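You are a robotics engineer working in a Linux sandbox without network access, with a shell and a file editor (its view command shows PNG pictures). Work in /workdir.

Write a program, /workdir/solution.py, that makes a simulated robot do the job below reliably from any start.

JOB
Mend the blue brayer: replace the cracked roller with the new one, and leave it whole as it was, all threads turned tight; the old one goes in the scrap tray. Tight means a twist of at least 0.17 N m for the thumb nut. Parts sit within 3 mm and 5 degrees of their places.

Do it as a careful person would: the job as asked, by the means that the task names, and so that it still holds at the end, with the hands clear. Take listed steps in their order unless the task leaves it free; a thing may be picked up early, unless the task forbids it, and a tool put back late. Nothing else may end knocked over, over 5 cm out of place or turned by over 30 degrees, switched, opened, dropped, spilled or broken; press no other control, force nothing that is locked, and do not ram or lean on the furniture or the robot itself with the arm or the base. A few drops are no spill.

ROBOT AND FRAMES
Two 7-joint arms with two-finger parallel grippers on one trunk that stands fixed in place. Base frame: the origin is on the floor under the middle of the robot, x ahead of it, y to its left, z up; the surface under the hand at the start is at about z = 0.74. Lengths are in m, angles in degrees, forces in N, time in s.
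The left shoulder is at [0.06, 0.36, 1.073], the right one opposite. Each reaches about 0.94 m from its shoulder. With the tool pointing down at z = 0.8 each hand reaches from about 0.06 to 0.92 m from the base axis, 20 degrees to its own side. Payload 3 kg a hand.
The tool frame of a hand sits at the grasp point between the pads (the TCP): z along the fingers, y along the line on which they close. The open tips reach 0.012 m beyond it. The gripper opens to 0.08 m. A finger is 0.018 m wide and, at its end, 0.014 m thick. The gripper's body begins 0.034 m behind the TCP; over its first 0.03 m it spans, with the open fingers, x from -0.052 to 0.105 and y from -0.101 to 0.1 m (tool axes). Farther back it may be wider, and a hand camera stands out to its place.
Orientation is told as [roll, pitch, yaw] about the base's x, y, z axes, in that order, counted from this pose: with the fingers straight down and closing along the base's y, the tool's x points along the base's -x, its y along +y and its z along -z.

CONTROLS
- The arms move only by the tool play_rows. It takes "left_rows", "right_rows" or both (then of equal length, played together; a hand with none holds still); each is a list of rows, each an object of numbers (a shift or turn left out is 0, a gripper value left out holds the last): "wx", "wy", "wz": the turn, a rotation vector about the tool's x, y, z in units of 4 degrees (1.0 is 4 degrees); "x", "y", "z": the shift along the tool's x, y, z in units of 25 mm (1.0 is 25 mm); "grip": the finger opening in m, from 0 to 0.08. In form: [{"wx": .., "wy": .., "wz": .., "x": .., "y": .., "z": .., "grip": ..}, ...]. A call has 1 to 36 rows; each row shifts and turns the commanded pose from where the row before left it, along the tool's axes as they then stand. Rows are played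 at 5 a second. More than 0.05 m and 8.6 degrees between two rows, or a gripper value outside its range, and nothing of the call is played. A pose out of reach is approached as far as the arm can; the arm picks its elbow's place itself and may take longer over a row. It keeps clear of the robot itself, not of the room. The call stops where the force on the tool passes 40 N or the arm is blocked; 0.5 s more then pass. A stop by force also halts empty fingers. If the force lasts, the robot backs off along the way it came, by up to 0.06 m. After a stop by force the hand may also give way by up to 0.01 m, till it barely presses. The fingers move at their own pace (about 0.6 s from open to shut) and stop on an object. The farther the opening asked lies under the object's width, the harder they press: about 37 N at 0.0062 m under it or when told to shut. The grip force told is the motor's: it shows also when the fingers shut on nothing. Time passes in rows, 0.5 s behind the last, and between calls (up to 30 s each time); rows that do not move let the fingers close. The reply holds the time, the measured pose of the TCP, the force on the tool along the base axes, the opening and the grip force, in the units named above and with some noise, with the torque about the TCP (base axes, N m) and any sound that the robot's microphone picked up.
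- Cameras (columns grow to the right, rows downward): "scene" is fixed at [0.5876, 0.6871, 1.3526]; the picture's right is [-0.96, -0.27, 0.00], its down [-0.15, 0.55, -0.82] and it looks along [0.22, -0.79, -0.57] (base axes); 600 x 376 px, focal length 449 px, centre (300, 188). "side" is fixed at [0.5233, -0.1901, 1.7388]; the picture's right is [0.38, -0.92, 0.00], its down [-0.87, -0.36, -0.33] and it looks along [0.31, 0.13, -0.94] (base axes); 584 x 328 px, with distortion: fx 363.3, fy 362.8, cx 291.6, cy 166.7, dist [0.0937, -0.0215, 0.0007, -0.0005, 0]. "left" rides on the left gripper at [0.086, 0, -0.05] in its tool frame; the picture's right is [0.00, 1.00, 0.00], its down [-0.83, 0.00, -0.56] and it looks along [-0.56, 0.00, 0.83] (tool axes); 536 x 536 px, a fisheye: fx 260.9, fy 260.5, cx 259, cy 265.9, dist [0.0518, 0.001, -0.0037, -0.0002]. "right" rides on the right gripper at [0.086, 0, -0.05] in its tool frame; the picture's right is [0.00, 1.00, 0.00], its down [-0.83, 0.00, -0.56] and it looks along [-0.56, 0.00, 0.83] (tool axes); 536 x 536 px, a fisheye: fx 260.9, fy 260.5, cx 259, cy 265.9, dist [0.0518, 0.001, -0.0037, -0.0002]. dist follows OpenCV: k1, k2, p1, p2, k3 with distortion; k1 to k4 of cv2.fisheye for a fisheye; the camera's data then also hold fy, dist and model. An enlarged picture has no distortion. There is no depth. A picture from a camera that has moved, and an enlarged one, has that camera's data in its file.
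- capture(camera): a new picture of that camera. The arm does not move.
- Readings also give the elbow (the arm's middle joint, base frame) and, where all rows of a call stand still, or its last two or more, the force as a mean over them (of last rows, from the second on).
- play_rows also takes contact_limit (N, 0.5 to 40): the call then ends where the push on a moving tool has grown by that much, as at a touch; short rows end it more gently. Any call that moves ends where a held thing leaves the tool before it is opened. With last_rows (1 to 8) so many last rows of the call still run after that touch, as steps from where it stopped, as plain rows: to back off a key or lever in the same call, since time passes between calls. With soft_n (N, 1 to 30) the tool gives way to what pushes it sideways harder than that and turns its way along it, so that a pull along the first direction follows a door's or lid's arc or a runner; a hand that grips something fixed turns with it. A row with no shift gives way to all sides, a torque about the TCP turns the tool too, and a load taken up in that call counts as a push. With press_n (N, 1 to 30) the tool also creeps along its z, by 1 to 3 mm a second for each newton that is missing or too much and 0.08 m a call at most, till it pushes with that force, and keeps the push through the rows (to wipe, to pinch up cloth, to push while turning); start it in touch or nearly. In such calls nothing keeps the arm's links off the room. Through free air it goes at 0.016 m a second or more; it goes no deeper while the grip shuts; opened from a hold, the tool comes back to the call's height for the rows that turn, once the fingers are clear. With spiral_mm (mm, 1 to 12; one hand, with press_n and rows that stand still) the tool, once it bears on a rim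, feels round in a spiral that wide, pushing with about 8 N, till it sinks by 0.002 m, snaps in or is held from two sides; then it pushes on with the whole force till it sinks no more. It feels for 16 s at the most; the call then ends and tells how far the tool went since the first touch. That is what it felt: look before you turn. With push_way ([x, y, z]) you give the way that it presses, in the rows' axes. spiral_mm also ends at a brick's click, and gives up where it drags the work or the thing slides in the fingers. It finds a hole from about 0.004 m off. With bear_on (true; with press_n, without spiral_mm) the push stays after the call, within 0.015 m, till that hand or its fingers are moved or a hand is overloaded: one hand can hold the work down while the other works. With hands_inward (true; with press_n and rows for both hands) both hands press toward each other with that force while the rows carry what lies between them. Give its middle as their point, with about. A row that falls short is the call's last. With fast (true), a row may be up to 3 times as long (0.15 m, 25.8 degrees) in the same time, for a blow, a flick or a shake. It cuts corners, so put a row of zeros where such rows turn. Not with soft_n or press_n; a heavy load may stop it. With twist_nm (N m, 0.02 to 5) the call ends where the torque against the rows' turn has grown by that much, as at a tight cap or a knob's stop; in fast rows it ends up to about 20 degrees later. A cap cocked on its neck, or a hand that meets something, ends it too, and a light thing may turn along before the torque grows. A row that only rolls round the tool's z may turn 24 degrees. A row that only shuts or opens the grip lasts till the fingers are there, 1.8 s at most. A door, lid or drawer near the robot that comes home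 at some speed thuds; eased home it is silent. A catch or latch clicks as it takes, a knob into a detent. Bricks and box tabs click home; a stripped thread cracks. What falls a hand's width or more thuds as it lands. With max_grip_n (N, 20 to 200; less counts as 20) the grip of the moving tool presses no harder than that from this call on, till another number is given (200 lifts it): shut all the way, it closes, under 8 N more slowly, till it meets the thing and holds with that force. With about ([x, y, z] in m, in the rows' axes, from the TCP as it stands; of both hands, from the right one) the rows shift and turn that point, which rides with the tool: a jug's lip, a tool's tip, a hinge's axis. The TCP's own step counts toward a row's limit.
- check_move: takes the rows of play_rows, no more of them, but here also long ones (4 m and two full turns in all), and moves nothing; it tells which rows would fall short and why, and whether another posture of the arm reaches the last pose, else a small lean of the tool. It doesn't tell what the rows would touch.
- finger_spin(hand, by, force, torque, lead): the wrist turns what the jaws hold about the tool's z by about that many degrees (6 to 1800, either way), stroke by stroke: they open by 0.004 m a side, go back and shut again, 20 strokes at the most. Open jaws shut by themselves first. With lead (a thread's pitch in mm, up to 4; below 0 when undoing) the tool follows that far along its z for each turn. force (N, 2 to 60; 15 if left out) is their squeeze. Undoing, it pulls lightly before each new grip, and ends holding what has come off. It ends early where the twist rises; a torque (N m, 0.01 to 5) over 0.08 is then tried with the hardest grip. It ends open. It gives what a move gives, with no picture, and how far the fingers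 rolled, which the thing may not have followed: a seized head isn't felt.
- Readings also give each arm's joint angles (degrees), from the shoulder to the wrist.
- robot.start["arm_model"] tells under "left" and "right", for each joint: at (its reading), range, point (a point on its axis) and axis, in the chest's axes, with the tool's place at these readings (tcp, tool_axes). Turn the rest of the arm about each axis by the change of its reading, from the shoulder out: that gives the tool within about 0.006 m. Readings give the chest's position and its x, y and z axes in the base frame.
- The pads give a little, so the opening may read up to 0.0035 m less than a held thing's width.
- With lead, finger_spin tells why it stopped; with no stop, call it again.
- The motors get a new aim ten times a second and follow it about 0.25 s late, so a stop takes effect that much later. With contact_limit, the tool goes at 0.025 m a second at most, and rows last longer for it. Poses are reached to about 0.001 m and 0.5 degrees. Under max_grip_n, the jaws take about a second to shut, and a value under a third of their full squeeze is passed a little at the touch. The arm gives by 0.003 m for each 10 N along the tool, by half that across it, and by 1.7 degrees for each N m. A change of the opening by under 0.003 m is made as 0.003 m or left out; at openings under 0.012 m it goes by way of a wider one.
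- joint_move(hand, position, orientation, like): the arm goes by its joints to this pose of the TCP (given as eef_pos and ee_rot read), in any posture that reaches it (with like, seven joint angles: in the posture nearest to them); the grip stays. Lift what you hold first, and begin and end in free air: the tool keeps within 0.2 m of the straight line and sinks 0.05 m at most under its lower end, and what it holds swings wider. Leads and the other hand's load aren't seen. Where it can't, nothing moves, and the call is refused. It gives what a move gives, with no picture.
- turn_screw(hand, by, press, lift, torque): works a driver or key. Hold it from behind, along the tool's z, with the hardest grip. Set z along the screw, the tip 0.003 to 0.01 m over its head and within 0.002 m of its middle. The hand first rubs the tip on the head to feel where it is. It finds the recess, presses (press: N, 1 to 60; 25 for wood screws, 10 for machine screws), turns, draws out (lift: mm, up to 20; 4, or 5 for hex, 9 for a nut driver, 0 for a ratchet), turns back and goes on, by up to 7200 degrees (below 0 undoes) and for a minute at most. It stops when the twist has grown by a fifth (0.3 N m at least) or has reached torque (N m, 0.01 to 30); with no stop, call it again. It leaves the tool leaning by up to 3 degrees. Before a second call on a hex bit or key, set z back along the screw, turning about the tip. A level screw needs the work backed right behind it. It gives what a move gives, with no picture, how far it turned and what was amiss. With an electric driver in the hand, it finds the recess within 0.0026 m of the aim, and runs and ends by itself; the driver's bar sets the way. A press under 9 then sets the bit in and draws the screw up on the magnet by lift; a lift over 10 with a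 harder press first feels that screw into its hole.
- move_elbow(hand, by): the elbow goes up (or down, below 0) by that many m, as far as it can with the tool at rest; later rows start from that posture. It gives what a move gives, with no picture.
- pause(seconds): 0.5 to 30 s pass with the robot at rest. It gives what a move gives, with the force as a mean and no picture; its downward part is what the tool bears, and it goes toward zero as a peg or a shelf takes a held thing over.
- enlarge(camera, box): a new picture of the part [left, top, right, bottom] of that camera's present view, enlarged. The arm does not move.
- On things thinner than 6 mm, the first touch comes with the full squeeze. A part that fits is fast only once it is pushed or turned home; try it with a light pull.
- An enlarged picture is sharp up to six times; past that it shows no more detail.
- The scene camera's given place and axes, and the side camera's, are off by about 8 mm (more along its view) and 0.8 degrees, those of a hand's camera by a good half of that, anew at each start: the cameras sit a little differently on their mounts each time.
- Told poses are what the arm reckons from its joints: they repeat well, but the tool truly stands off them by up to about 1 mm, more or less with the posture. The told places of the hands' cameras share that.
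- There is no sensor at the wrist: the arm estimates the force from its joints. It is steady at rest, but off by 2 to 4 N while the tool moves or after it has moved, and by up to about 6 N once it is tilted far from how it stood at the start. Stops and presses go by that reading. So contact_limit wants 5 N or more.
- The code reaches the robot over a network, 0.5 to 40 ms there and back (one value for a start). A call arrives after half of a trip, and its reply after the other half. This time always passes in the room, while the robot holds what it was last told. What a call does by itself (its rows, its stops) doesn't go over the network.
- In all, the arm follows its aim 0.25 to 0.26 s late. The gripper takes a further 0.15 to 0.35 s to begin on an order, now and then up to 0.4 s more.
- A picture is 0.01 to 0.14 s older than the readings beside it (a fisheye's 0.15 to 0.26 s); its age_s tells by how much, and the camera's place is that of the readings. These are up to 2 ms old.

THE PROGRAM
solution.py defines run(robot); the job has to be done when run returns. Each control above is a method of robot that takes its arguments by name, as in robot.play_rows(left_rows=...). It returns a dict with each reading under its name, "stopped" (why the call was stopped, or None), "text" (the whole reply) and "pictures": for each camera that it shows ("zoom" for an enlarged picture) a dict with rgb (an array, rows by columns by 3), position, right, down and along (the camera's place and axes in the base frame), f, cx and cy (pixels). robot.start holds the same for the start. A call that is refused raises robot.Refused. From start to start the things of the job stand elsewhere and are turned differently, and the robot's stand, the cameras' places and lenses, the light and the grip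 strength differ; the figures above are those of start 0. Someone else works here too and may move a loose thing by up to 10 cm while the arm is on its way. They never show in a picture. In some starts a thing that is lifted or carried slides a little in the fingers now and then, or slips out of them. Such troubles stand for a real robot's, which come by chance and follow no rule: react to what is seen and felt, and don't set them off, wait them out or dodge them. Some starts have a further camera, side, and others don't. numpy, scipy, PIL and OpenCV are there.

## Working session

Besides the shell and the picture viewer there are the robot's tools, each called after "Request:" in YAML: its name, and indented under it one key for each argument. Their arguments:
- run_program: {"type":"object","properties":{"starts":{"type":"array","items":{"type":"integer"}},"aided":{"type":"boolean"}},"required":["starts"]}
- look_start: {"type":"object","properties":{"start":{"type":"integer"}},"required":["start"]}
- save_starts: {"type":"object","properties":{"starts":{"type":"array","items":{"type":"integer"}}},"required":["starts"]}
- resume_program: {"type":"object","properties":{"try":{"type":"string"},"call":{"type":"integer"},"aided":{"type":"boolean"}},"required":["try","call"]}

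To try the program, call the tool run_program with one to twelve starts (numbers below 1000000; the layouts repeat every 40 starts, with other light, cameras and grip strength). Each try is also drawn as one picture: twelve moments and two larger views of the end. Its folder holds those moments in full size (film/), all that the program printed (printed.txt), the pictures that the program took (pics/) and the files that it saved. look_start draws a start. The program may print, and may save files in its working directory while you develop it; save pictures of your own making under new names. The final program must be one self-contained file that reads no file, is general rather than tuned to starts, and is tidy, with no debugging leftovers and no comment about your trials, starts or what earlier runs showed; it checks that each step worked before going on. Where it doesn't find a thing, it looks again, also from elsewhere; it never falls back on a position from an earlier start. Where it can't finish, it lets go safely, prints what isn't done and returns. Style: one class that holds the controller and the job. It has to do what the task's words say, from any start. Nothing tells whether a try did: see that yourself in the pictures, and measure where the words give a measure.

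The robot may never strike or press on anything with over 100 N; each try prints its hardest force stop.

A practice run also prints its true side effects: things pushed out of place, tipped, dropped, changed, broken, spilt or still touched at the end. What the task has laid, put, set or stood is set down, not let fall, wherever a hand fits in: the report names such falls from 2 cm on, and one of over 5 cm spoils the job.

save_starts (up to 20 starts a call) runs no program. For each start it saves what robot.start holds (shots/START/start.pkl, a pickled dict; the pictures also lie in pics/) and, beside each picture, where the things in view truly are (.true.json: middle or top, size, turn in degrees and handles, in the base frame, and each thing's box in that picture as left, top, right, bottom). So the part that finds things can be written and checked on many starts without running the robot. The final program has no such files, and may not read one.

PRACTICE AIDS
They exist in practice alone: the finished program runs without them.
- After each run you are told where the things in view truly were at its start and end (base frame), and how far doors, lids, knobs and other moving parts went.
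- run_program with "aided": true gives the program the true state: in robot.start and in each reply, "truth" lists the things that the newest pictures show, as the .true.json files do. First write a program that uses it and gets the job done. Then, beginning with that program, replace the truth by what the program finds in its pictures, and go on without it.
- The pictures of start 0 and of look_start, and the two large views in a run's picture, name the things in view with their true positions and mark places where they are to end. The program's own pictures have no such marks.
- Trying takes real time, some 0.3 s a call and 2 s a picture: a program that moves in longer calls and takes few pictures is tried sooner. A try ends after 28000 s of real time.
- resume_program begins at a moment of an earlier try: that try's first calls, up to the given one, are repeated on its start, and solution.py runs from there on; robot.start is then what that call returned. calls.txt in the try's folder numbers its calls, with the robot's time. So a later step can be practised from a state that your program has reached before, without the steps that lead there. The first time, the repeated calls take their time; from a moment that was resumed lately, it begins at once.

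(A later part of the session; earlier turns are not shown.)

Request:
run_program:
  starts: [532,533,534,535,536,537,538,539,540,541,542,543]
  aided: false

```text
start 532: the program ran to its end; ended at 1260 s after 663 calls; force stops 0; side effects: none; picture: runs/051_start532/film.png
truly, at the start (base frame, m): brayer frame middle [0.723, -0.052, 0.766], turned -20.0 degrees; new roller middle [0.826, -0.218, 0.762], turned -4.0 degrees; keeper plate middle [0.701, -0.113, 0.786], turned -20.0 degrees; thumb nut middle [0.661, -0.074, 0.789], turned -20.0 degrees; thumb nut middle [0.755, -0.108, 0.789], turned -20.0 degrees; cracked roller middle [0.694, -0.131, 0.77], turned -20.0 degrees; scrap top [0.76, 0.2, 0.744], turned -87.0 degrees; roller cradle middle [0.76, -0.34, 0.758], turned 0.0 degrees; scrap tray middle [0.76, 0.2, 0.755], turned -87.0 degrees
truly, at the end (base frame, m): brayer frame middle [0.722, -0.052, 0.766], turned -20.0 degrees; new roller middle [0.694, -0.131, 0.77], turned -20.0 degrees; keeper plate middle [0.701, -0.113, 0.786], turned -20.0 degrees; thumb nut middle [0.661, -0.074, 0.789], turned -33.0 degrees; thumb nut middle [0.755, -0.108, 0.789], turned -29.0 degrees; cracked roller middle [0.763, 0.2, 0.766], turned 3.0 degrees; scrap top [0.76, 0.2, 0.744], turned -87.0 degrees; roller cradle middle [0.76, -0.34, 0.758], turned 0.0 degrees; scrap tray middle [0.76, 0.2, 0.755], turned -87.0 degrees
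The brayer is mended and the cracked roller lies in the scrap tray.

start 533: the program ran to its end; ended at 1126 s after 602 calls; force stops 0; side effects: none; picture: runs/051_start533/film.png
truly, at the start (base frame, m): brayer frame middle [0.736, 0.05, 0.766], turned -27.0 degrees; new roller middle [0.708, -0.3, 0.768], turned 98.0 degrees; keeper plate middle [0.706, -0.008, 0.786], turned -27.0 degrees; thumb nut middle [0.672, 0.035, 0.789], turned -27.0 degrees; thumb nut middle [0.761, -0.011, 0.789], turned -27.0 degrees; cracked roller middle [0.697, -0.025, 0.77], turned -27.0 degrees; scrap top [0.71, 0.25, 0.744], turned -87.0 degrees; scrap tray middle [0.71, 0.25, 0.755], turned -87.0 degrees; roller cradle middle [0.733, -0.278, 0.758], turned 5.0 degrees
truly, at the end (base frame, m): brayer frame middle [0.737, 0.05, 0.766], turned -28.0 degrees; new roller middle [0.698, -0.024, 0.77], turned 152.0 degrees; keeper plate middle [0.708, -0.007, 0.786], turned -27.0 degrees; thumb nut middle [0.673, 0.036, 0.789], turned -48.0 degrees; thumb nut middle [0.762, -0.01, 0.789], turned -24.0 degrees; cracked roller middle [0.711, 0.248, 0.766], turned 3.0 degrees; scrap top [0.71, 0.25, 0.744], turned -87.0 degrees; roller cradle middle [0.733, -0.278, 0.758], turned 5.0 degrees; scrap tray middle [0.71, 0.25, 0.755], turned -87.0 degrees
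The brayer is mended and the cracked roller lies in the scrap tray.

start 534: the program ran to its end; ended at 1133 s after 601 calls; force stops 0; side effects: none; picture: runs/051_start534/film.png
truly, at the start (base frame, m): brayer frame middle [0.756, 0.033, 0.766], turned -7.0 degrees; new roller middle [0.566, -0.083, 0.762], turned 90.0 degrees; keeper plate middle [0.748, -0.031, 0.786], turned -7.0 degrees; thumb nut middle [0.701, -0.003, 0.789], turned -7.0 degrees; thumb nut middle [0.801, -0.015, 0.789], turned -7.0 degrees; cracked roller middle [0.746, -0.051, 0.77], turned -7.0 degrees; scrap top [0.71, 0.3, 0.744], turned -87.0 degrees; roller cradle middle [0.71, -0.24, 0.758], turned 0.0 degrees; scrap tray middle [0.71, 0.3, 0.755], turned -87.0 degrees
truly, at the end (base frame, m): brayer frame middle [0.756, 0.032, 0.766], turned -7.0 degrees; new roller middle [0.746, -0.051, 0.77], turned -7.0 degrees; keeper plate middle [0.748, -0.031, 0.786], turned -7.0 degrees; thumb nut middle [0.701, -0.003, 0.789], turned -80.0 degrees; thumb nut middle [0.801, -0.016, 0.789], turned -1.0 degrees; cracked roller middle [0.71, 0.298, 0.766], turned 3.0 degrees; scrap top [0.71, 0.3, 0.744], turned -87.0 degrees; scrap tray middle [0.71, 0.3, 0.755], turned -87.0 degrees; roller cradle middle [0.71, -0.24, 0.758], turned 0.0 degrees
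The brayer is mended and the cracked roller lies in the scrap tray.

start 535: the program ran to its end; ended at 1090 s after 567 calls; force stops 0; side effects: none; picture: runs/051_start535/film.png
truly, at the start (base frame, m): brayer frame middle [0.743, 0.01, 0.766], turned 0.0 degrees; new roller middle [0.771, -0.175, 0.762], turned -161.0 degrees; keeper plate middle [0.743, -0.055, 0.786], turned 0.0 degrees; thumb nut middle [0.693, -0.032, 0.789], turned 0.0 degrees; thumb nut middle [0.793, -0.032, 0.789], turned 0.0 degrees; cracked roller middle [0.743, -0.074, 0.77], turned 0.0 degrees; scrap top [0.71, 0.25, 0.744], turned -87.0 degrees; scrap tray middle [0.71, 0.25, 0.755], turned -87.0 degrees; roller cradle middle [0.71, -0.29, 0.758], turned 0.0 degrees
truly, at the end (base frame, m): brayer frame middle [0.744, 0.009, 0.766], turned 0.0 degrees; new roller middle [0.744, -0.074, 0.77], turned 0.0 degrees; keeper plate middle [0.745, -0.055, 0.786], turned 0.0 degrees; thumb nut middle [0.694, -0.033, 0.789], turned -19.0 degrees; thumb nut middle [0.794, -0.032, 0.789], turned -64.0 degrees; cracked roller middle [0.707, 0.249, 0.766], turned 3.0 degrees; scrap top [0.71, 0.25, 0.744], turned -87.0 degrees; roller cradle middle [0.71, -0.29, 0.758], turned 0.0 degrees; scrap tray middle [0.71, 0.25, 0.755], turned -87.0 degrees
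The brayer is mended and the cracked roller lies in the scrap tray.

start 536: the program ran to its end; ended at 1071 s after 565 calls; force stops 0; side effects: none; picture: runs/051_start536/film.png
truly, at the start (base frame, m): brayer frame middle [0.791, 0.069, 0.766], turned -64.0 degrees; new roller middle [0.763, -0.113, 0.77], turned -1.0 degrees; keeper plate middle [0.732, 0.041, 0.786], turned -64.0 degrees; thumb nut middle [0.731, 0.096, 0.789], turned -64.0 degrees; thumb nut middle [0.774, 0.005, 0.789], turned -64.0 degrees; cracked roller middle [0.715, 0.032, 0.77], turned -64.0 degrees; scrap top [0.76, 0.3, 0.744], turned -87.0 degrees; scrap tray middle [0.76, 0.3, 0.755], turned -87.0 degrees; roller cradle middle [0.762, -0.153, 0.758], turned -1.0 degrees
truly, at the end (base frame, m): brayer frame middle [0.79, 0.068, 0.766], turned -64.0 degrees; new roller middle [0.715, 0.031, 0.77], turned -65.0 degrees; keeper plate middle [0.733, 0.04, 0.786], turned -64.0 degrees; thumb nut middle [0.731, 0.095, 0.789], turned -80.0 degrees; thumb nut middle [0.774, 0.005, 0.789], turned -55.0 degrees; cracked roller middle [0.76, 0.298, 0.766], turned 3.0 degrees; scrap top [0.76, 0.3, 0.744], turned -87.0 degrees; scrap tray middle [0.76, 0.3, 0.755], turned -87.0 degrees; roller cradle middle [0.762, -0.153, 0.758], turned -1.0 degrees
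The brayer is mended and the cracked roller lies in the scrap tray.

start 537: the program ran to its end; ended at 1048 s after 576 calls; force stops 0; side effects: none; picture: runs/051_start537/film.png
truly, at the start (base frame, m): brayer frame middle [0.7, 0.033, 0.766], turned -15.0 degrees; new roller middle [0.64, -0.157, 0.762], turned -38.0 degrees; keeper plate middle [0.683, -0.029, 0.786], turned -15.0 degrees; thumb nut middle [0.641, 0.005, 0.789], turned -15.0 degrees; thumb nut middle [0.737, -0.02, 0.789], turned -15.0 degrees; cracked roller middle [0.678, -0.048, 0.77], turned -15.0 degrees; scrap top [0.76, 0.25, 0.744], turned -87.0 degrees; scrap tray middle [0.76, 0.25, 0.755], turned -87.0 degrees; roller cradle middle [0.76, -0.29, 0.758], turned 0.0 degrees
truly, at the end (base frame, m): brayer frame middle [0.699, 0.033, 0.766], turned -15.0 degrees; new roller middle [0.679, -0.048, 0.77], turned -15.0 degrees; keeper plate middle [0.684, -0.03, 0.786], turned -14.0 degrees; thumb nut middle [0.64, 0.005, 0.789], turned -1.0 degrees; thumb nut middle [0.737, -0.02, 0.789], turned -11.0 degrees; cracked roller middle [0.759, 0.248, 0.766], turned 3.0 degrees; scrap top [0.76, 0.25, 0.744], turned -87.0 degrees; roller cradle middle [0.76, -0.29, 0.758], turned 0.0 degrees; scrap tray middle [0.76, 0.25, 0.755], turned -87.0 degrees
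The brayer is mended and the cracked roller lies in the scrap tray.

start 538: the program ran to its end; ended at 1272 s after 681 calls; force stops 0; side effects: none; picture: runs/051_start538/film.png
truly, at the start (base frame, m): brayer frame middle [0.699, -0.146, 0.766], turned 6.0 degrees; new roller middle [0.878, -0.074, 0.762], turned 52.0 degrees; keeper plate middle [0.705, -0.21, 0.786], turned 6.0 degrees; thumb nut middle [0.653, -0.192, 0.789], turned 6.0 degrees; thumb nut middle [0.753, -0.183, 0.789], turned 6.0 degrees; cracked roller middle [0.707, -0.229, 0.77], turned 6.0 degrees; scrap top [0.81, 0.2, 0.744], turned -87.0 degrees; roller cradle middle [0.81, -0.34, 0.758], turned 0.0 degrees; scrap tray middle [0.81, 0.2, 0.755], turned -87.0 degrees
truly, at the end (base frame, m): brayer frame middle [0.699, -0.147, 0.766], turned 6.0 degrees; new roller middle [0.708, -0.23, 0.77], turned 6.0 degrees; keeper plate middle [0.706, -0.211, 0.786], turned 6.0 degrees; thumb nut middle [0.653, -0.193, 0.789], turned -12.0 degrees; thumb nut middle [0.753, -0.183, 0.789], turned 17.0 degrees; cracked roller middle [0.811, 0.201, 0.766], turned 3.0 degrees; scrap top [0.81, 0.2, 0.744], turned -87.0 degrees; roller cradle middle [0.81, -0.34, 0.758], turned 0.0 degrees; scrap tray middle [0.81, 0.2, 0.755], turned -87.0 degrees
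The brayer is mended and the cracked roller lies in the scrap tray.

start 539: the program ran to its end; ended at 1017 s after 569 calls; force stops 0; side effects: none; picture: runs/051_start539/film.png
truly, at the start (base frame, m): brayer frame middle [0.668, 0.035, 0.766], turned -34.0 degrees; new roller middle [0.797, -0.243, 0.77], turned -32.0 degrees; keeper plate middle [0.632, -0.019, 0.786], turned -34.0 degrees; thumb nut middle [0.603, 0.028, 0.789], turned -34.0 degrees; thumb nut middle [0.686, -0.028, 0.789], turned -34.0 degrees; cracked roller middle [0.622, -0.035, 0.77], turned -34.0 degrees; scrap top [0.71, 0.3, 0.744], turned -87.0 degrees; scrap tray middle [0.71, 0.3, 0.755], turned -87.0 degrees; roller cradle middle [0.776, -0.277, 0.758], turned -32.0 degrees
truly, at the end (base frame, m): brayer frame middle [0.668, 0.035, 0.766], turned -34.0 degrees; new roller middle [0.622, -0.035, 0.77], turned -34.0 degrees; keeper plate middle [0.632, -0.019, 0.786], turned -34.0 degrees; thumb nut middle [0.603, 0.027, 0.789], turned -51.0 degrees; thumb nut middle [0.686, -0.028, 0.789], turned -26.0 degrees; cracked roller middle [0.71, 0.306, 0.766], turned 2.0 degrees; scrap top [0.71, 0.3, 0.744], turned -87.0 degrees; scrap tray middle [0.71, 0.3, 0.755], turned -87.0 degrees; roller cradle middle [0.776, -0.278, 0.758], turned -33.0 degrees
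The brayer is mended and the cracked roller lies in the scrap tray.

start 540: the program ran to its end; ended at 1196 s after 642 calls; force stops 1, the hardest at 40 N; side effects: none; picture: runs/051_start540/film.png
truly, at the start (base frame, m): brayer frame middle [0.76, -0.094, 0.766], turned 31.0 degrees; new roller middle [0.899, -0.327, 0.77], turned -19.0 degrees; keeper plate middle [0.793, -0.15, 0.786], turned 31.0 degrees; thumb nut middle [0.739, -0.156, 0.789], turned 31.0 degrees; thumb nut middle [0.825, -0.105, 0.789], turned 31.0 degrees; cracked roller middle [0.803, -0.166, 0.77], turned 31.0 degrees; scrap top [0.81, 0.2, 0.744], turned -87.0 degrees; scrap tray middle [0.81, 0.2, 0.755], turned -87.0 degrees; roller cradle middle [0.886, -0.365, 0.758], turned -19.0 degrees
truly, at the end (base frame, m): brayer frame middle [0.76, -0.094, 0.766], turned 31.0 degrees; new roller middle [0.803, -0.166, 0.77], turned 31.0 degrees; keeper plate middle [0.793, -0.149, 0.786], turned 30.0 degrees; thumb nut middle [0.738, -0.155, 0.789], turned 54.0 degrees; thumb nut middle [0.824, -0.104, 0.789], turned 41.0 degrees; cracked roller middle [0.81, 0.2, 0.766], turned -177.0 degrees; scrap top [0.81, 0.2, 0.744], turned -87.0 degrees; roller cradle middle [0.886, -0.366, 0.758], turned -19.0 degrees; scrap tray middle [0.81, 0.2, 0.755], turned -87.0 degrees
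The brayer is mended and the cracked roller lies in the scrap tray.

start 541: the program ran to its end; ended at 1168 s after 616 calls; force stops 0; side effects: none; picture: runs/051_start541/film.png
truly, at the start (base frame, m): brayer frame middle [0.765, 0.14, 0.766], turned 42.0 degrees; new roller middle [0.765, -0.06, 0.762], turned 161.0 degrees; keeper plate middle [0.808, 0.092, 0.786], turned 42.0 degrees; thumb nut middle [0.755, 0.076, 0.789], turned 42.0 degrees; thumb nut middle [0.83, 0.142, 0.789], turned 42.0 degrees; cracked roller middle [0.821, 0.077, 0.77], turned 42.0 degrees; scrap top [0.81, 0.35, 0.744], turned -87.0 degrees; scrap tray middle [0.81, 0.35, 0.755], turned -87.0 degrees; roller cradle middle [0.81, -0.19, 0.758], turned 0.0 degrees
truly, at the end (base frame, m): brayer frame middle [0.765, 0.14, 0.766], turned 42.0 degrees; new roller middle [0.821, 0.077, 0.77], turned -139.0 degrees; keeper plate middle [0.808, 0.092, 0.786], turned 42.0 degrees; thumb nut middle [0.756, 0.075, 0.789], turned 54.0 degrees; thumb nut middle [0.83, 0.142, 0.789], turned 139.0 degrees; cracked roller middle [0.811, 0.35, 0.766], turned 3.0 degrees; scrap top [0.81, 0.35, 0.744], turned -87.0 degrees; scrap tray middle [0.81, 0.35, 0.755], turned -87.0 degrees; roller cradle middle [0.81, -0.19, 0.758], turned 0.0 degrees
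The brayer is mended and the cracked roller lies in the scrap tray.

start 542: the program ran to its end; ended at 1237 s after 674 calls; force stops 0; side effects: none; picture: runs/051_start542/film.png
truly, at the start (base frame, m): brayer frame middle [0.718, 0.024, 0.766], turned 31.0 degrees; new roller middle [0.652, -0.209, 0.762], turned -89.0 degrees; keeper plate middle [0.752, -0.031, 0.786], turned 31.0 degrees; thumb nut middle [0.697, -0.038, 0.789], turned 31.0 degrees; thumb nut middle [0.783, 0.014, 0.789], turned 31.0 degrees; cracked roller middle [0.762, -0.048, 0.77], turned 31.0 degrees; scrap top [0.76, 0.25, 0.744], turned -87.0 degrees; scrap tray middle [0.76, 0.25, 0.755], turned -87.0 degrees; roller cradle middle [0.76, -0.29, 0.758], turned 0.0 degrees
truly, at the end (base frame, m): brayer frame middle [0.718, 0.024, 0.766], turned 31.0 degrees; new roller middle [0.762, -0.047, 0.77], turned -149.0 degrees; keeper plate middle [0.752, -0.031, 0.786], turned 31.0 degrees; thumb nut middle [0.697, -0.037, 0.789], turned 55.0 degrees; thumb nut middle [0.782, 0.014, 0.789], turned -2.0 degrees; cracked roller middle [0.76, 0.247, 0.766], turned 3.0 degrees; scrap top [0.76, 0.25, 0.744], turned -87.0 degrees; roller cradle middle [0.76, -0.29, 0.758], turned 0.0 degrees; scrap tray middle [0.76, 0.25, 0.755], turned -87.0 degrees
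The brayer is mended and the cracked roller lies in the scrap tray.

start 543: the program ran to its end; ended at 1239 s after 667 calls; force stops 2, the hardest at 40 N; side effects: none; picture: runs/051_start543/film.png
truly, at the start (base frame, m): brayer frame middle [0.663, -0.11, 0.766], turned -35.0 degrees; new roller middle [0.866, -0.151, 0.762], turned 91.0 degrees; keeper plate middle [0.626, -0.163, 0.786], turned -35.0 degrees; thumb nut middle [0.598, -0.115, 0.789], turned -35.0 degrees; thumb nut middle [0.68, -0.173, 0.789], turned -35.0 degrees; cracked roller middle [0.615, -0.179, 0.77], turned -35.0 degrees; scrap top [0.71, 0.2, 0.744], turned -87.0 degrees; roller cradle middle [0.71, -0.34, 0.758], turned 0.0 degrees; scrap tray middle [0.71, 0.2, 0.755], turned -87.0 degrees
truly, at the end (base frame, m): brayer frame middle [0.663, -0.109, 0.766], turned -35.0 degrees; new roller middle [0.616, -0.178, 0.77], turned -35.0 degrees; keeper plate middle [0.627, -0.162, 0.786], turned -35.0 degrees; thumb nut middle [0.598, -0.115, 0.789], turned -48.0 degrees; thumb nut middle [0.68, -0.172, 0.789], turned -66.0 degrees; cracked roller middle [0.711, 0.201, 0.766], turned 3.0 degrees; scrap top [0.711, 0.2, 0.744], turned -87.0 degrees; roller cradle middle [0.71, -0.34, 0.758], turned 0.0 degrees; scrap tray middle [0.711, 0.2, 0.755], turned -87.0 degrees
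The brayer is mended and the cracked roller lies in the scrap tray.
```

```bash
cd /workdir/runs; cat nuts.sh; ls 051_start540; bash nuts.sh 051_start5* 2>&1 | head -60; for s in 540 543; do echo == $s; grep -n -i "stop" 051_start$s/calls.txt | cut -c1-260 | head -20; done
```

```text
for d in "$@"; do echo "$d: $(sed -n '/STEP 9/,$p' $d/log.txt | grep "turn_down\|nut_rise\|twist_nm\|resists.*False" | sed -E 's/.*twist_nm.: ([0-9.]+). stopped in row ([0-9]+) .*/r\2/; s/.*turn_down \w+ thumb nut ([0-9]+).*/x\1/; s/.*resists.*/NO/; s/.*nut_rise (\w)\w+ thumb nut -> (\S+).*/\1\2/; s/0\.00//' | tr '\n' ' ') | first $(grep nut_rise $d/log.txt | sed -E 's/.*nut_rise (\w)\w+ thumb nut -> (\S+).*/\1 \2/' | awk '!s[$1]++' | tr '\n' ' ')"; done
calls.txt
film
film.png
pics
printed.txt
solution.py
sed: can't read 051_start532/log.txt: No such file or directory
grep: 051_start532/log.txt: No such file or directory
051_start532:  | first 
sed: can't read 051_start533/log.txt: No such file or directory
grep: 051_start533/log.txt: No such file or directory
051_start533:  | first 
sed: can't read 051_start534/log.txt: No such file or directory
grep: 051_start534/log.txt: No such file or directory
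051_start534:  | first 
sed: can't read 051_start535/log.txt: No such file or directory
grep: 051_start535/log.txt: No such file or directory
051_start535:  | first 
sed: can't read 051_start536/log.txt: No such file or directory
grep: 051_start536/log.txt: No such file or directory
051_start536:  | first 
sed: can't read 051_start537/log.txt: No such file or directory
grep: 051_start537/log.txt: No such file or directory
051_start537:  | first 
sed: can't read 051_start538/log.txt: No such file or directory
grep: 051_start538/log.txt: No such file or directory
051_start538:  | first 
sed: can't read 051_start539/log.txt: No such file or directory
grep: 051_start539/log.txt: No such file or directory
051_start539:  | first 
sed: can't read 051_start540/log.txt: No such file or directory
grep: 051_start540/log.txt: No such file or directory
051_start540:  | first 
sed: can't read 051_start541/log.txt: No such file or directory
grep: 051_start541/log.txt: No such file or directory
051_start541:  | first 
sed: can't read 051_start542/log.txt: No such file or directory
grep: 051_start542/log.txt: No such file or directory
051_start542:  | first 
sed: can't read 051_start543/log.txt: No such file or directory
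grep: 051_start543/log.txt: No such file or directory
051_start543:  | first 
== 540
== 543
```

View /workdir/runs/051_start543/film.png

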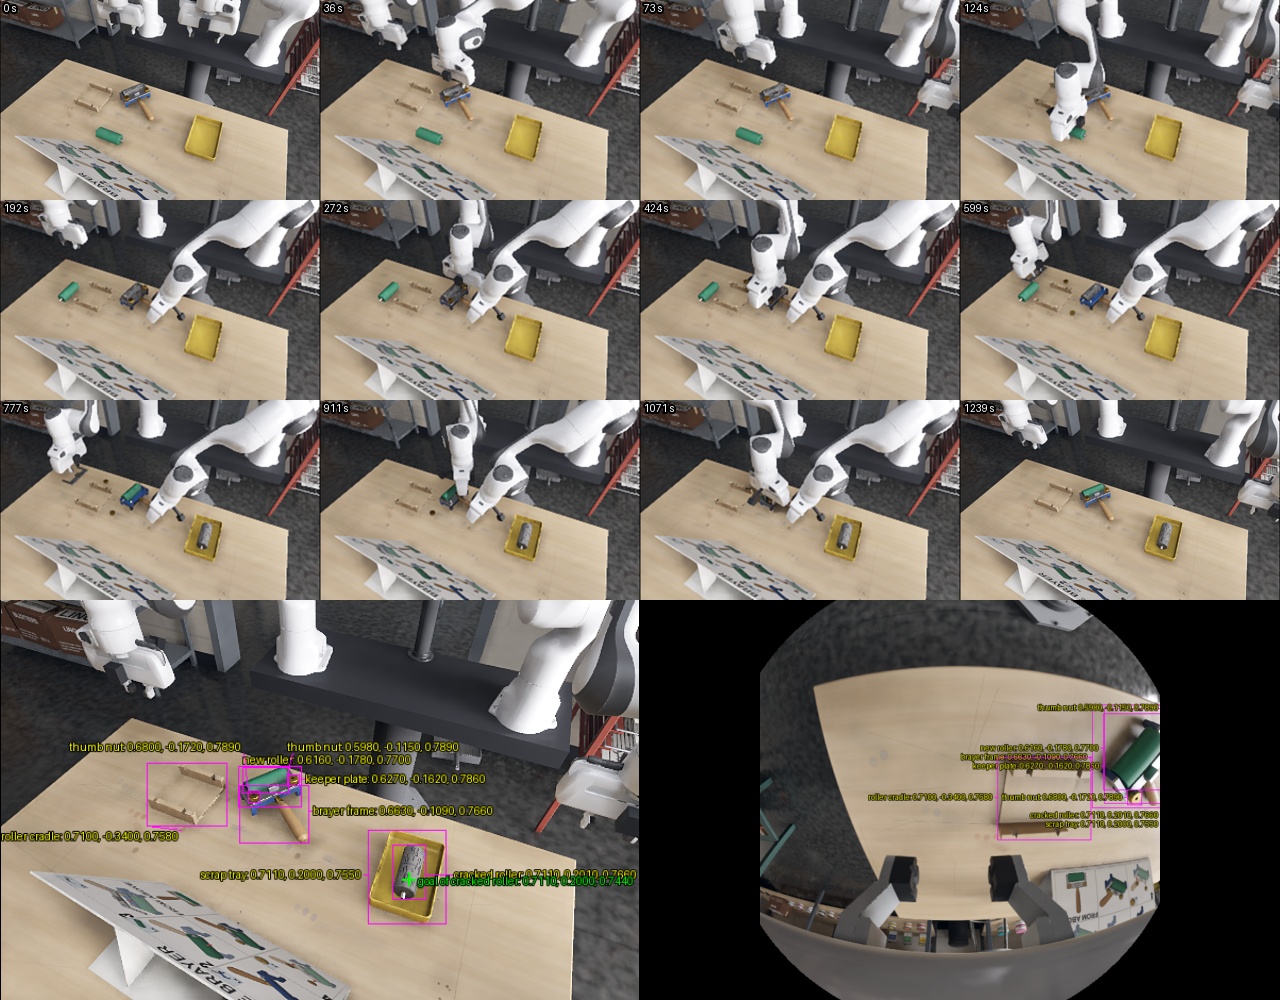

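```bash
cd /workdir/runs; head -5 051_start543/calls.txt | cut -c1-300; grep -c "" 051_start543/calls.txt; grep -n -i "force\|block\|limit" 051_start543/calls.txt | cut -c1-200 | head -10; cat 051_start543/printed.txt | head
```

```text
1 3.3 s play_rows
2 5.5 s play_rows
3 6.5 s pause
4 6.5 s capture
5 11.9 s play_rows
667
The brayer is mended and the cracked roller lies in the scrap tray.
```

```bash
cd /workdir/src; sed -n 1,330p main.py
```

```text
from find import *
from parts import *
from plan import *


class Mender:
    """Drives both arms through the job and keeps track of where everything is."""

    def __init__(self, robot):
        self.robot, self.readings = robot, dict(robot.start)
        self.lens, self.eye = {}, {}
        self.correction = {hand: np.eye(4) for hand in SIDE}        # how each hand's camera truly sits on its mount
        self.table = {"front": 0.45, "right": -0.6}
        self.board, self.tray, self.cradle = fixtures()
        self.brayer, self.keeper = brayer(), keeper()
        self.old, self.new = roller("cracked roller", 0.2, 9, 28), roller("new roller", 0.55, 3, 25)
        self.nuts = [nut("near thumb nut", -0.05, 5), nut("far thumb nut", 0.05, 55)]
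        self.parts = [self.old, self.new, self.keeper, *self.nuts]
        self.things = [self.board, self.tray, self.brayer, *self.parts, self.cradle]
        for part in (self.old, self.keeper, *self.nuts):
            self.mount(part, True)
        self.load = self.carrier = self.grasp = None                # what is carried, by which hand, its place in it
        self.steadied = False                                       # the left hand holds the brayer's handle
        self.home = self.bench = None                               # where the brayer was found, where it is mended
        self.sides = itertools.cycle((40, -30, 100))                # the hand's turn for each further look at a place

    # ------------------------------------------------------------ readings and motion

    def call(self, control, **arguments):
        reply = getattr(self.robot, control)(**arguments)
        self.readings.update(reply)
        if self.load:
            self.load.place = self.tool(self.carrier) @ self.grasp
        return reply

    def tool(self, hand):
        turned = Rotation.from_euler("xyz", self.readings[hand + "_ee_rot"], degrees=True)
        return pose(self.readings[hand + "_eef_pos"], turned.as_matrix() @ DOWN)

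    def gap(self, hand):
        return self.readings[hand + "_finger_gap"]

    def play(self, hand, rows, **options):
        """Plays the rows and tells why they were stopped, if they were. A steadying hand gets rows that stand still."""
        for first in range(0, len(rows), 36):
            some = rows[first:first + 36]
            still = {"left_rows": [{}] * len(some)} if self.steadied else {}
            reply = self.call("play_rows", **{**still, hand + "_rows": some}, **options)
            if reply["stopped"] or "out of reach" in reply["text"]:
                return reply["stopped"] or "out of reach"
        return None

    def glide(self, hand, goals, step, **options):
        """Goes in straight lines through the goals, unless the load has slipped out."""
        if self.slipped():
            return "slipped"
        path = [self.tool(hand)]
        for goal in goals:
            path += line(hand, path[-1], goal, step)
        return self.play(hand, [row(a, b) for a, b in zip(path, path[1:])], **options)

    def steer(self, hand, goal):
        """Makes a short move as exactly as the arm can."""
        for _ in range(3):
            shift, angle = apart(self.tool(hand), goal)
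            if (shift < 0.0004 and angle < 0.3) or self.glide(hand, [goal], 0.008):
                break

    def ease(self, hand, goal):
        """Goes slowly to the goal or till something bears; tells how far short it ended."""
        for _ in range(2):
            way = line(hand, self.tool(hand), goal, 0.0017)
            stopped = self.glide(hand, way[-4:], 0.004, contact_limit=9)
            short = apart(self.tool(hand), goal)[0]
            if not stopped or short < 0.0025 or self.slipped():
                break
        return short

    def set_jaws(self, hand, opening):
        if abs(self.gap(hand) - opening) > 0.0025:
            self.play(hand, [{"grip": opening}])

    def risk(self, item, corners):
        """How much of the way through these points leads a nut over things or near the table's edge, in m."""
        track = np.concatenate([np.linspace(a, b, int(math.dist(a, b) / 0.002)) for a, b in zip(corners, corners[1:])])
        spots = np.c_[track, np.full(len(track), TABLE + 0.028)]
        room = np.min([distance(body.solids, carry(inverse(at), spots)) for body, at in self.obstacles(item)], axis=0)
        edge = (track - (self.table["front"], self.table["right"])).min(1)
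        return 0.002 * np.sum((room < 0.018) + np.clip((0.06 - edge) / 0.01, 0, 6) + 0.15)

    def detour(self, hand, goal):
        """The stops on the way to the goal. A nut is kept over bare table, where it is easily picked up should it fall."""
        start = self.tool(hand)
        if not self.load or self.load.part is not NUT or apart(start, goal)[0] < 0.05:
            return [goal]
        turns = [pose(carry(turn("z", yaw), (0.045, 0, 0))) @ end for end in (start, goal) for yaw in range(0, 360, 15)]
        turns = [tool for tool in turns if reaches(hand, tool)
                 and (not self.steadied or arms_apart({"left": self.tool("left"), "right": tool}, 0))]
        return min([[goal], *([tool, goal] for tool in turns)],
                   key=lambda stops: self.risk(self.load, [(tool @ self.grasp)[:2, 3] for tool in (start, *stops)]))

    def route(self, hand, goal):
        """Tool poses that lead to the goal, no higher than is needed to clear what lies on the way."""
        others = self.obstacles(self.load) + hand_bodies(self.tool(OTHER[hand]), self.gap(OTHER[hand]))
        path = [self.tool(hand)]
        for stop in self.detour(hand, goal):
            path += line(hand, path[-1], stop, 0.015 if self.load else 0.04)
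        if self.load:
            path[1:-1] = [raised(tool, min(path[0][2, 3], goal[2, 3]) - tool[2, 3]) for tool in path[1:-1]]
        levels = []
        for tool in path:
            for lift in np.arange(0, 0.25, 0.004):
                bodies = hand_bodies(raised(tool, lift), self.gap(hand))
                if self.load:
                    bodies.append((self.load.bulk, raised(tool, lift) @ self.grasp))
                if lowest(bodies) > 0.009 and least_gap(bodies, others) > (0.007 if self.load else 0.012):
                    break
            else:
                raise RuntimeError(f"the {hand} hand finds no free way")
            levels.append(tool[2, 3] + lift)
        path = [raised(tool, level - tool[2, 3]) for tool, level in zip(path, maximum_filter1d(levels, 3))]
        return [*path, goal]

    def follow(self, hand, goal):
        """Moves one hand through free air; with a load it keeps low and so feels its way. False if that slips out."""
        pace = {"step": 0.016, "contact_limit": 15} if self.load else {"step": 0.048}
        for _ in range(4):
            if apart(self.tool(hand), goal)[0] < 0.004 and apart(self.tool(hand), goal)[1] < 2:
                return True
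            stopped = self.glide(hand, self.route(hand, goal), **pace)
            if stopped:
                self.glide(hand, [raised(self.tool(hand), 0.02)], 0.01)
            if stopped and self.load and not self.slipped():        # a stop also halts fingers that are empty
                self.play(hand, [{"grip": 0}])
            if self.slipped():
                return False
        if apart(self.tool(hand), goal)[0] > 0.004:
            raise RuntimeError(f"the {hand} hand is held up on its way")
        return True

    def swivel(self, hand):
        return abs(self.readings[hand + "_joint angles"][2])

    def rest(self, hand):
        """Takes a hand out of the way and sets its elbow upright, which strays as the arm moves about."""
        self.follow(hand, REST[hand])
        if self.swivel(hand) > 15:
            self.call("joint_move", hand=hand, position=REST[hand][:3, 3].tolist(), orientation=[0, 0, 0], like=POSTURE)

    def travel(self, hand, goal):
        """Moves one hand with the other out of the way. False if its load slips out."""
        if not self.load and not self.steadied:
            self.rest(OTHER[hand])
        if not self.load and self.swivel(hand) > 50:
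            self.rest(hand)
        return self.follow(hand, goal)

    def slipped(self):
        return bool(self.load) and self.gap(self.carrier) < self.load.width - 0.005

    def free_hands(self):
        return [self.carrier] if self.load else ["right"] if self.steadied else ["right", "left"]

    def nearest_hand(self, point):
        return min(self.free_hands(), key=lambda hand: math.dist(SHOULDER[hand], point))

    # ------------------------------------------------------------ seeing

    def as_view(self, hand, picture):
        camera = pose(picture["position"], np.c_[picture["right"], picture["down"], picture["along"]])
        fingers = [(HAND_SOLIDS + jaws(round(1000 * self.gap(h))).solids, self.tool(h)) for h in SIDE]
        return SimpleNamespace(lens=picture, rgb=picture["rgb"], image=edge_image(picture["rgb"]),
                               camera=camera @ self.correction[hand], fingers=fingers, screens=fingers)

    def capture(self, hand):
        self.call("pause", seconds=0.5)
        view = self.as_view(hand, self.call("capture", camera=hand)["pictures"][hand])
        self.lens[hand] = view.lens
        self.eye[hand] = inverse(self.tool(hand)) @ view.camera
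        return view

    def look(self, hand, points):
        """Enlarged pictures of these points: several, where they spread too wide for one."""
        self.call("pause", seconds=0.5)
        size = self.lens[hand]["rgb"].shape[0] - 1
        pixels = project(self.lens[hand], carry(inverse(self.tool(hand) @ self.eye[hand]), points))
        groups, views = [np.clip(pixels, 0, size)], []
        while groups:
            group = groups.pop()
            middle, spread = (group.min(0) + group.max(0)) / 2, np.ptp(group, axis=0)
            if spread.max() > 240:
                beyond = group[:, spread.argmax()] > middle[spread.argmax()]
                groups += [group[beyond], group[~beyond]]
                continue
            half = max(spread.max() / 2 + 25, 50)
            middle = np.clip(middle, half, size - half)
            corners = [int(v) for v in (*(middle - half), *(middle + half))]
            views.append(self.as_view(hand, self.call("enlarge", camera=hand, box=corners)["pictures"]["zoom"]))
        return views

    def screen(self, views, item):
        """Notes in the views what may hide the item."""
        for view in views:
            view.screens = view.fingers + [(body.solids, at) for body, at in self.obstacles(item)]

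    def match(self, views, item, slack, pivot=None, needed=0.45):
        """Corrects the item's place from the views; tells whether they show it."""
        self.screen(views, item)
        place, share = fit(views, item.part, item.place, slack, pivot)
        if share < 0.62:
            place, share = max((place, share), fit(views, item.part, item.place, 2.5 * np.array(slack), pivot),
                               key=lambda result: result[1])
        if share > needed:
            item.place = place
        return share > needed

    def settled(self, item, place, eye, reach=0.016):
        """The place moved along the line of sight as far off as the item has room, if it has any within this reach."""
        ray, others = (place[:3, 3] - eye) / math.dist(place[:3, 3], eye), self.obstacles(item, self.board)
        for depth in np.arange(reach, -reach, -0.001):
            body = [(item.bulk, pose(depth * ray) @ place)]
            if lowest(body) > -0.0005 and least_gap(body, others) > -0.001:
                return body[0][1]
        return place

    def could_lie(self, item, place):
        """Whether something would bear the item at this place. What it has fallen against may have given way."""
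        body = [(item.bulk, place)]
        height, gap = lowest(body), least_gap(body, self.obstacles(item, self.board))
        borne = gap < 0.003 or height < 0.003 and (gap < 0.012 or not leaning(item, place))
        return borne and height > -0.003 and gap > -item.push

    def best_lie(self, views, item, place):
        """How a fallen part lies near this place, and the share of its outline that the views bear out."""
        self.screen(views, item)
        eye, middle = views[0].camera[:3, 3], item.part.bounds.mid

        def refit(at, looseness, bonus):
            pivot = pose(carry(at, middle)) @ turn("z", yaw_of(at @ turn("z", 90)) - 90)
            at, share = fit(views, item.part, at, looseness * np.array(item.fallen_slack), pivot)
            return self.settled(item, at, eye, item.depth_error), share, bonus

        centre = pose(carry(place, middle)) @ turn("z", yaw_of(place))
        lies = [centre @ turn("xyz", (roll, pitch, yaw)) @ pose(-middle) for yaw, roll, pitch in item.lies]
        lies = [place] + [self.settled(item, lie, eye) for lie in lies]
        rough = [refit(lie, 1.5, 0.04 / (1 + n)) for n, lie in enumerate(lies) if n == 0 or self.could_lie(item, lie)]
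        fine = [refit(at, 1, bonus) for at, _, bonus in sorted(rough, key=lambda r: -r[1] - r[2])[:4]]
        return max((r for r in fine if self.could_lie(item, r[0])), key=lambda r: r[1] + r[2], default=(None, 0.0))[:2]

    def observe(self, hand, item):
        views = self.look(hand, carry(item.place, item.part.points))
        if not item.fallen:     # a load leaves little of the tray in sight
            needed = 0.55 if item.part is NUT else 0.25 if self.load and item is self.tray else 0.45
            return self.match(views, item, item.slack, needed=needed)
        place, share = self.best_lie(views, item, item.place)
        if share > 0.5:
            item.place = place
        return share > 0.5

    def observe_neighbours(self, hand, item):
        for other in self.things:
            if (other is not item and other is not self.board and other.place is not None
                    and gap_between(item.bulk, item.place, other.bulk, other.place) < 0.02):
                self.observe(hand, other)

    def in_range(self, view, item):
        """The cells of the plan view in which the item is sought."""
        eye, corner = view.camera[:3, 3], (self.table["front"], self.table["right"] - 0.1)
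        where = np.all((GROUND[..., :2] > corner) & (GROUND[..., :2] < (1.08, 0.55)), axis=-1)
        return where & (np.linalg.norm(GROUND - eye, axis=-1) < 2 * (eye[2] - TABLE)) if item.fallen else where

    def candidates(self, view, plan, item, level=0.0, roll=0, pitch=0):
        """Scored places where one picture may show the item, lying so high over the table and so tilted."""
        eye = view.camera[:3, 3]
        lifted = GROUND + (eye - GROUND) * (level + 0.007) / (eye[2] - TABLE)
        clear = minimum_filter(in_picture(view, lifted.reshape(-1, 3)).reshape(plan.seen.shape), 3)
        where = maximum_filter(clear, 15) & self.in_range(view, item)
        if level:
            tops = [distance(body.solids, carry(inverse(at), GROUND + (0, 0, level)))
                    for body, at in self.obstacles(item, self.board)]
            where &= np.min(tops, axis=0) < 0.07
        step = math.degrees(0.0055 / item.part.bounds.half.max())
        yaws = np.arange(-50, 50, step) if item is self.board else np.arange(0, item.period, step)
        return search(plan, clear, item, where, yaws, raised(item.rest, level) @ turn("xy", (roll, pitch)))

    def stray_brass(self, view, plan, item):
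        """Scored places for a nut on the lines of sight to brass that no known thing accounts for."""
        known = [(FERRULE, self.brayer.place)]
        known += [(other.bulk.solids, other.place) for other in (self.tray, self.board) if other.place is not None]
        known += [(NUT.solids, self.seat_of(other) if other.mounted else other.place)
                  for other in self.nuts if other is not item]
        free = in_picture(view, GROUND.reshape(-1, 3), view.fingers + known).reshape(plan.seen.shape)
        plan.brass &= minimum_filter(free, 5) & self.in_range(view, item)
        eye, (labels, count) = view.camera[:3, 3], label(maximum_filter(plan.brass, 3))
        blobs = [GROUND[plan.brass & (labels == n + 1)] for n in range(count)]
        finds = [(min(len(blob), 30) / 30, blob.mean(0)) for blob in blobs if len(blob) > 5]
        return [(score, raised(pose(middle + (eye - middle) * height / (eye[2] - TABLE)), -0.008))
                for score, middle in finds for height in (0.008, 0.03, 0.052, 0.074)]

    def spot(self, hand, view, plan, item):
        """Searches one picture for the item, and confirms the find in enlarged ones."""
        self.screen([view], item)
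        if item.fallen:
            return self.spot_fallen(hand, view, plan, item)
        finds = [(score, *fit([view], item.part, place, 1.5 * np.array(item.slack)))
                 for score, place in self.candidates(view, plan, item) if score > (0.9 if len(item.patches) else 0.2)]
        for _, item.place, share in sorted(finds, key=lambda find: -find[0] - 2 * find[2])[:3]:
            if share > 0.5 if item is self.board else self.observe(hand, item):
                return True
        item.place = None
        return False

    def spot_fallen(self, hand, view, plan, item):
        """Searches one picture for a part that may lie on other things and any way up, first near where it was lost."""
        eye, tried, best = view.camera[:3, 3], [], 0.55
        finds = self.stray_brass(view, plan, item) if item.part is NUT else [
            find for perch in item.perches for find in self.candidates(view, plan, item, *perch) if find[0] > 0.6]
        for _, place in sorted(finds, key=lambda find: 2 * math.dist(find[1][:2, 3], item.lost[:2]) - find[0]):
            place = self.settled(item, place, eye)
            if (len(tried) < 4 and self.could_lie(item, place) and right_colour(view, plan, item, place)
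                    and all(apart(place, other)[0] > 0.008 or apart(place, other)[1] > 20 for other in tried)):
                tried.append(place)
                place, share = self.best_lie(self.look(hand, carry(place, 1.2 * item.part.points)), item, place)
                if share > best and right_colour(view, plan, item, place):
                    item.place, best = place, share
        if item.place is not None:
            self.observe_neighbours(hand, item)
        return item.place is not None

    def measure_table(self, plan):
```

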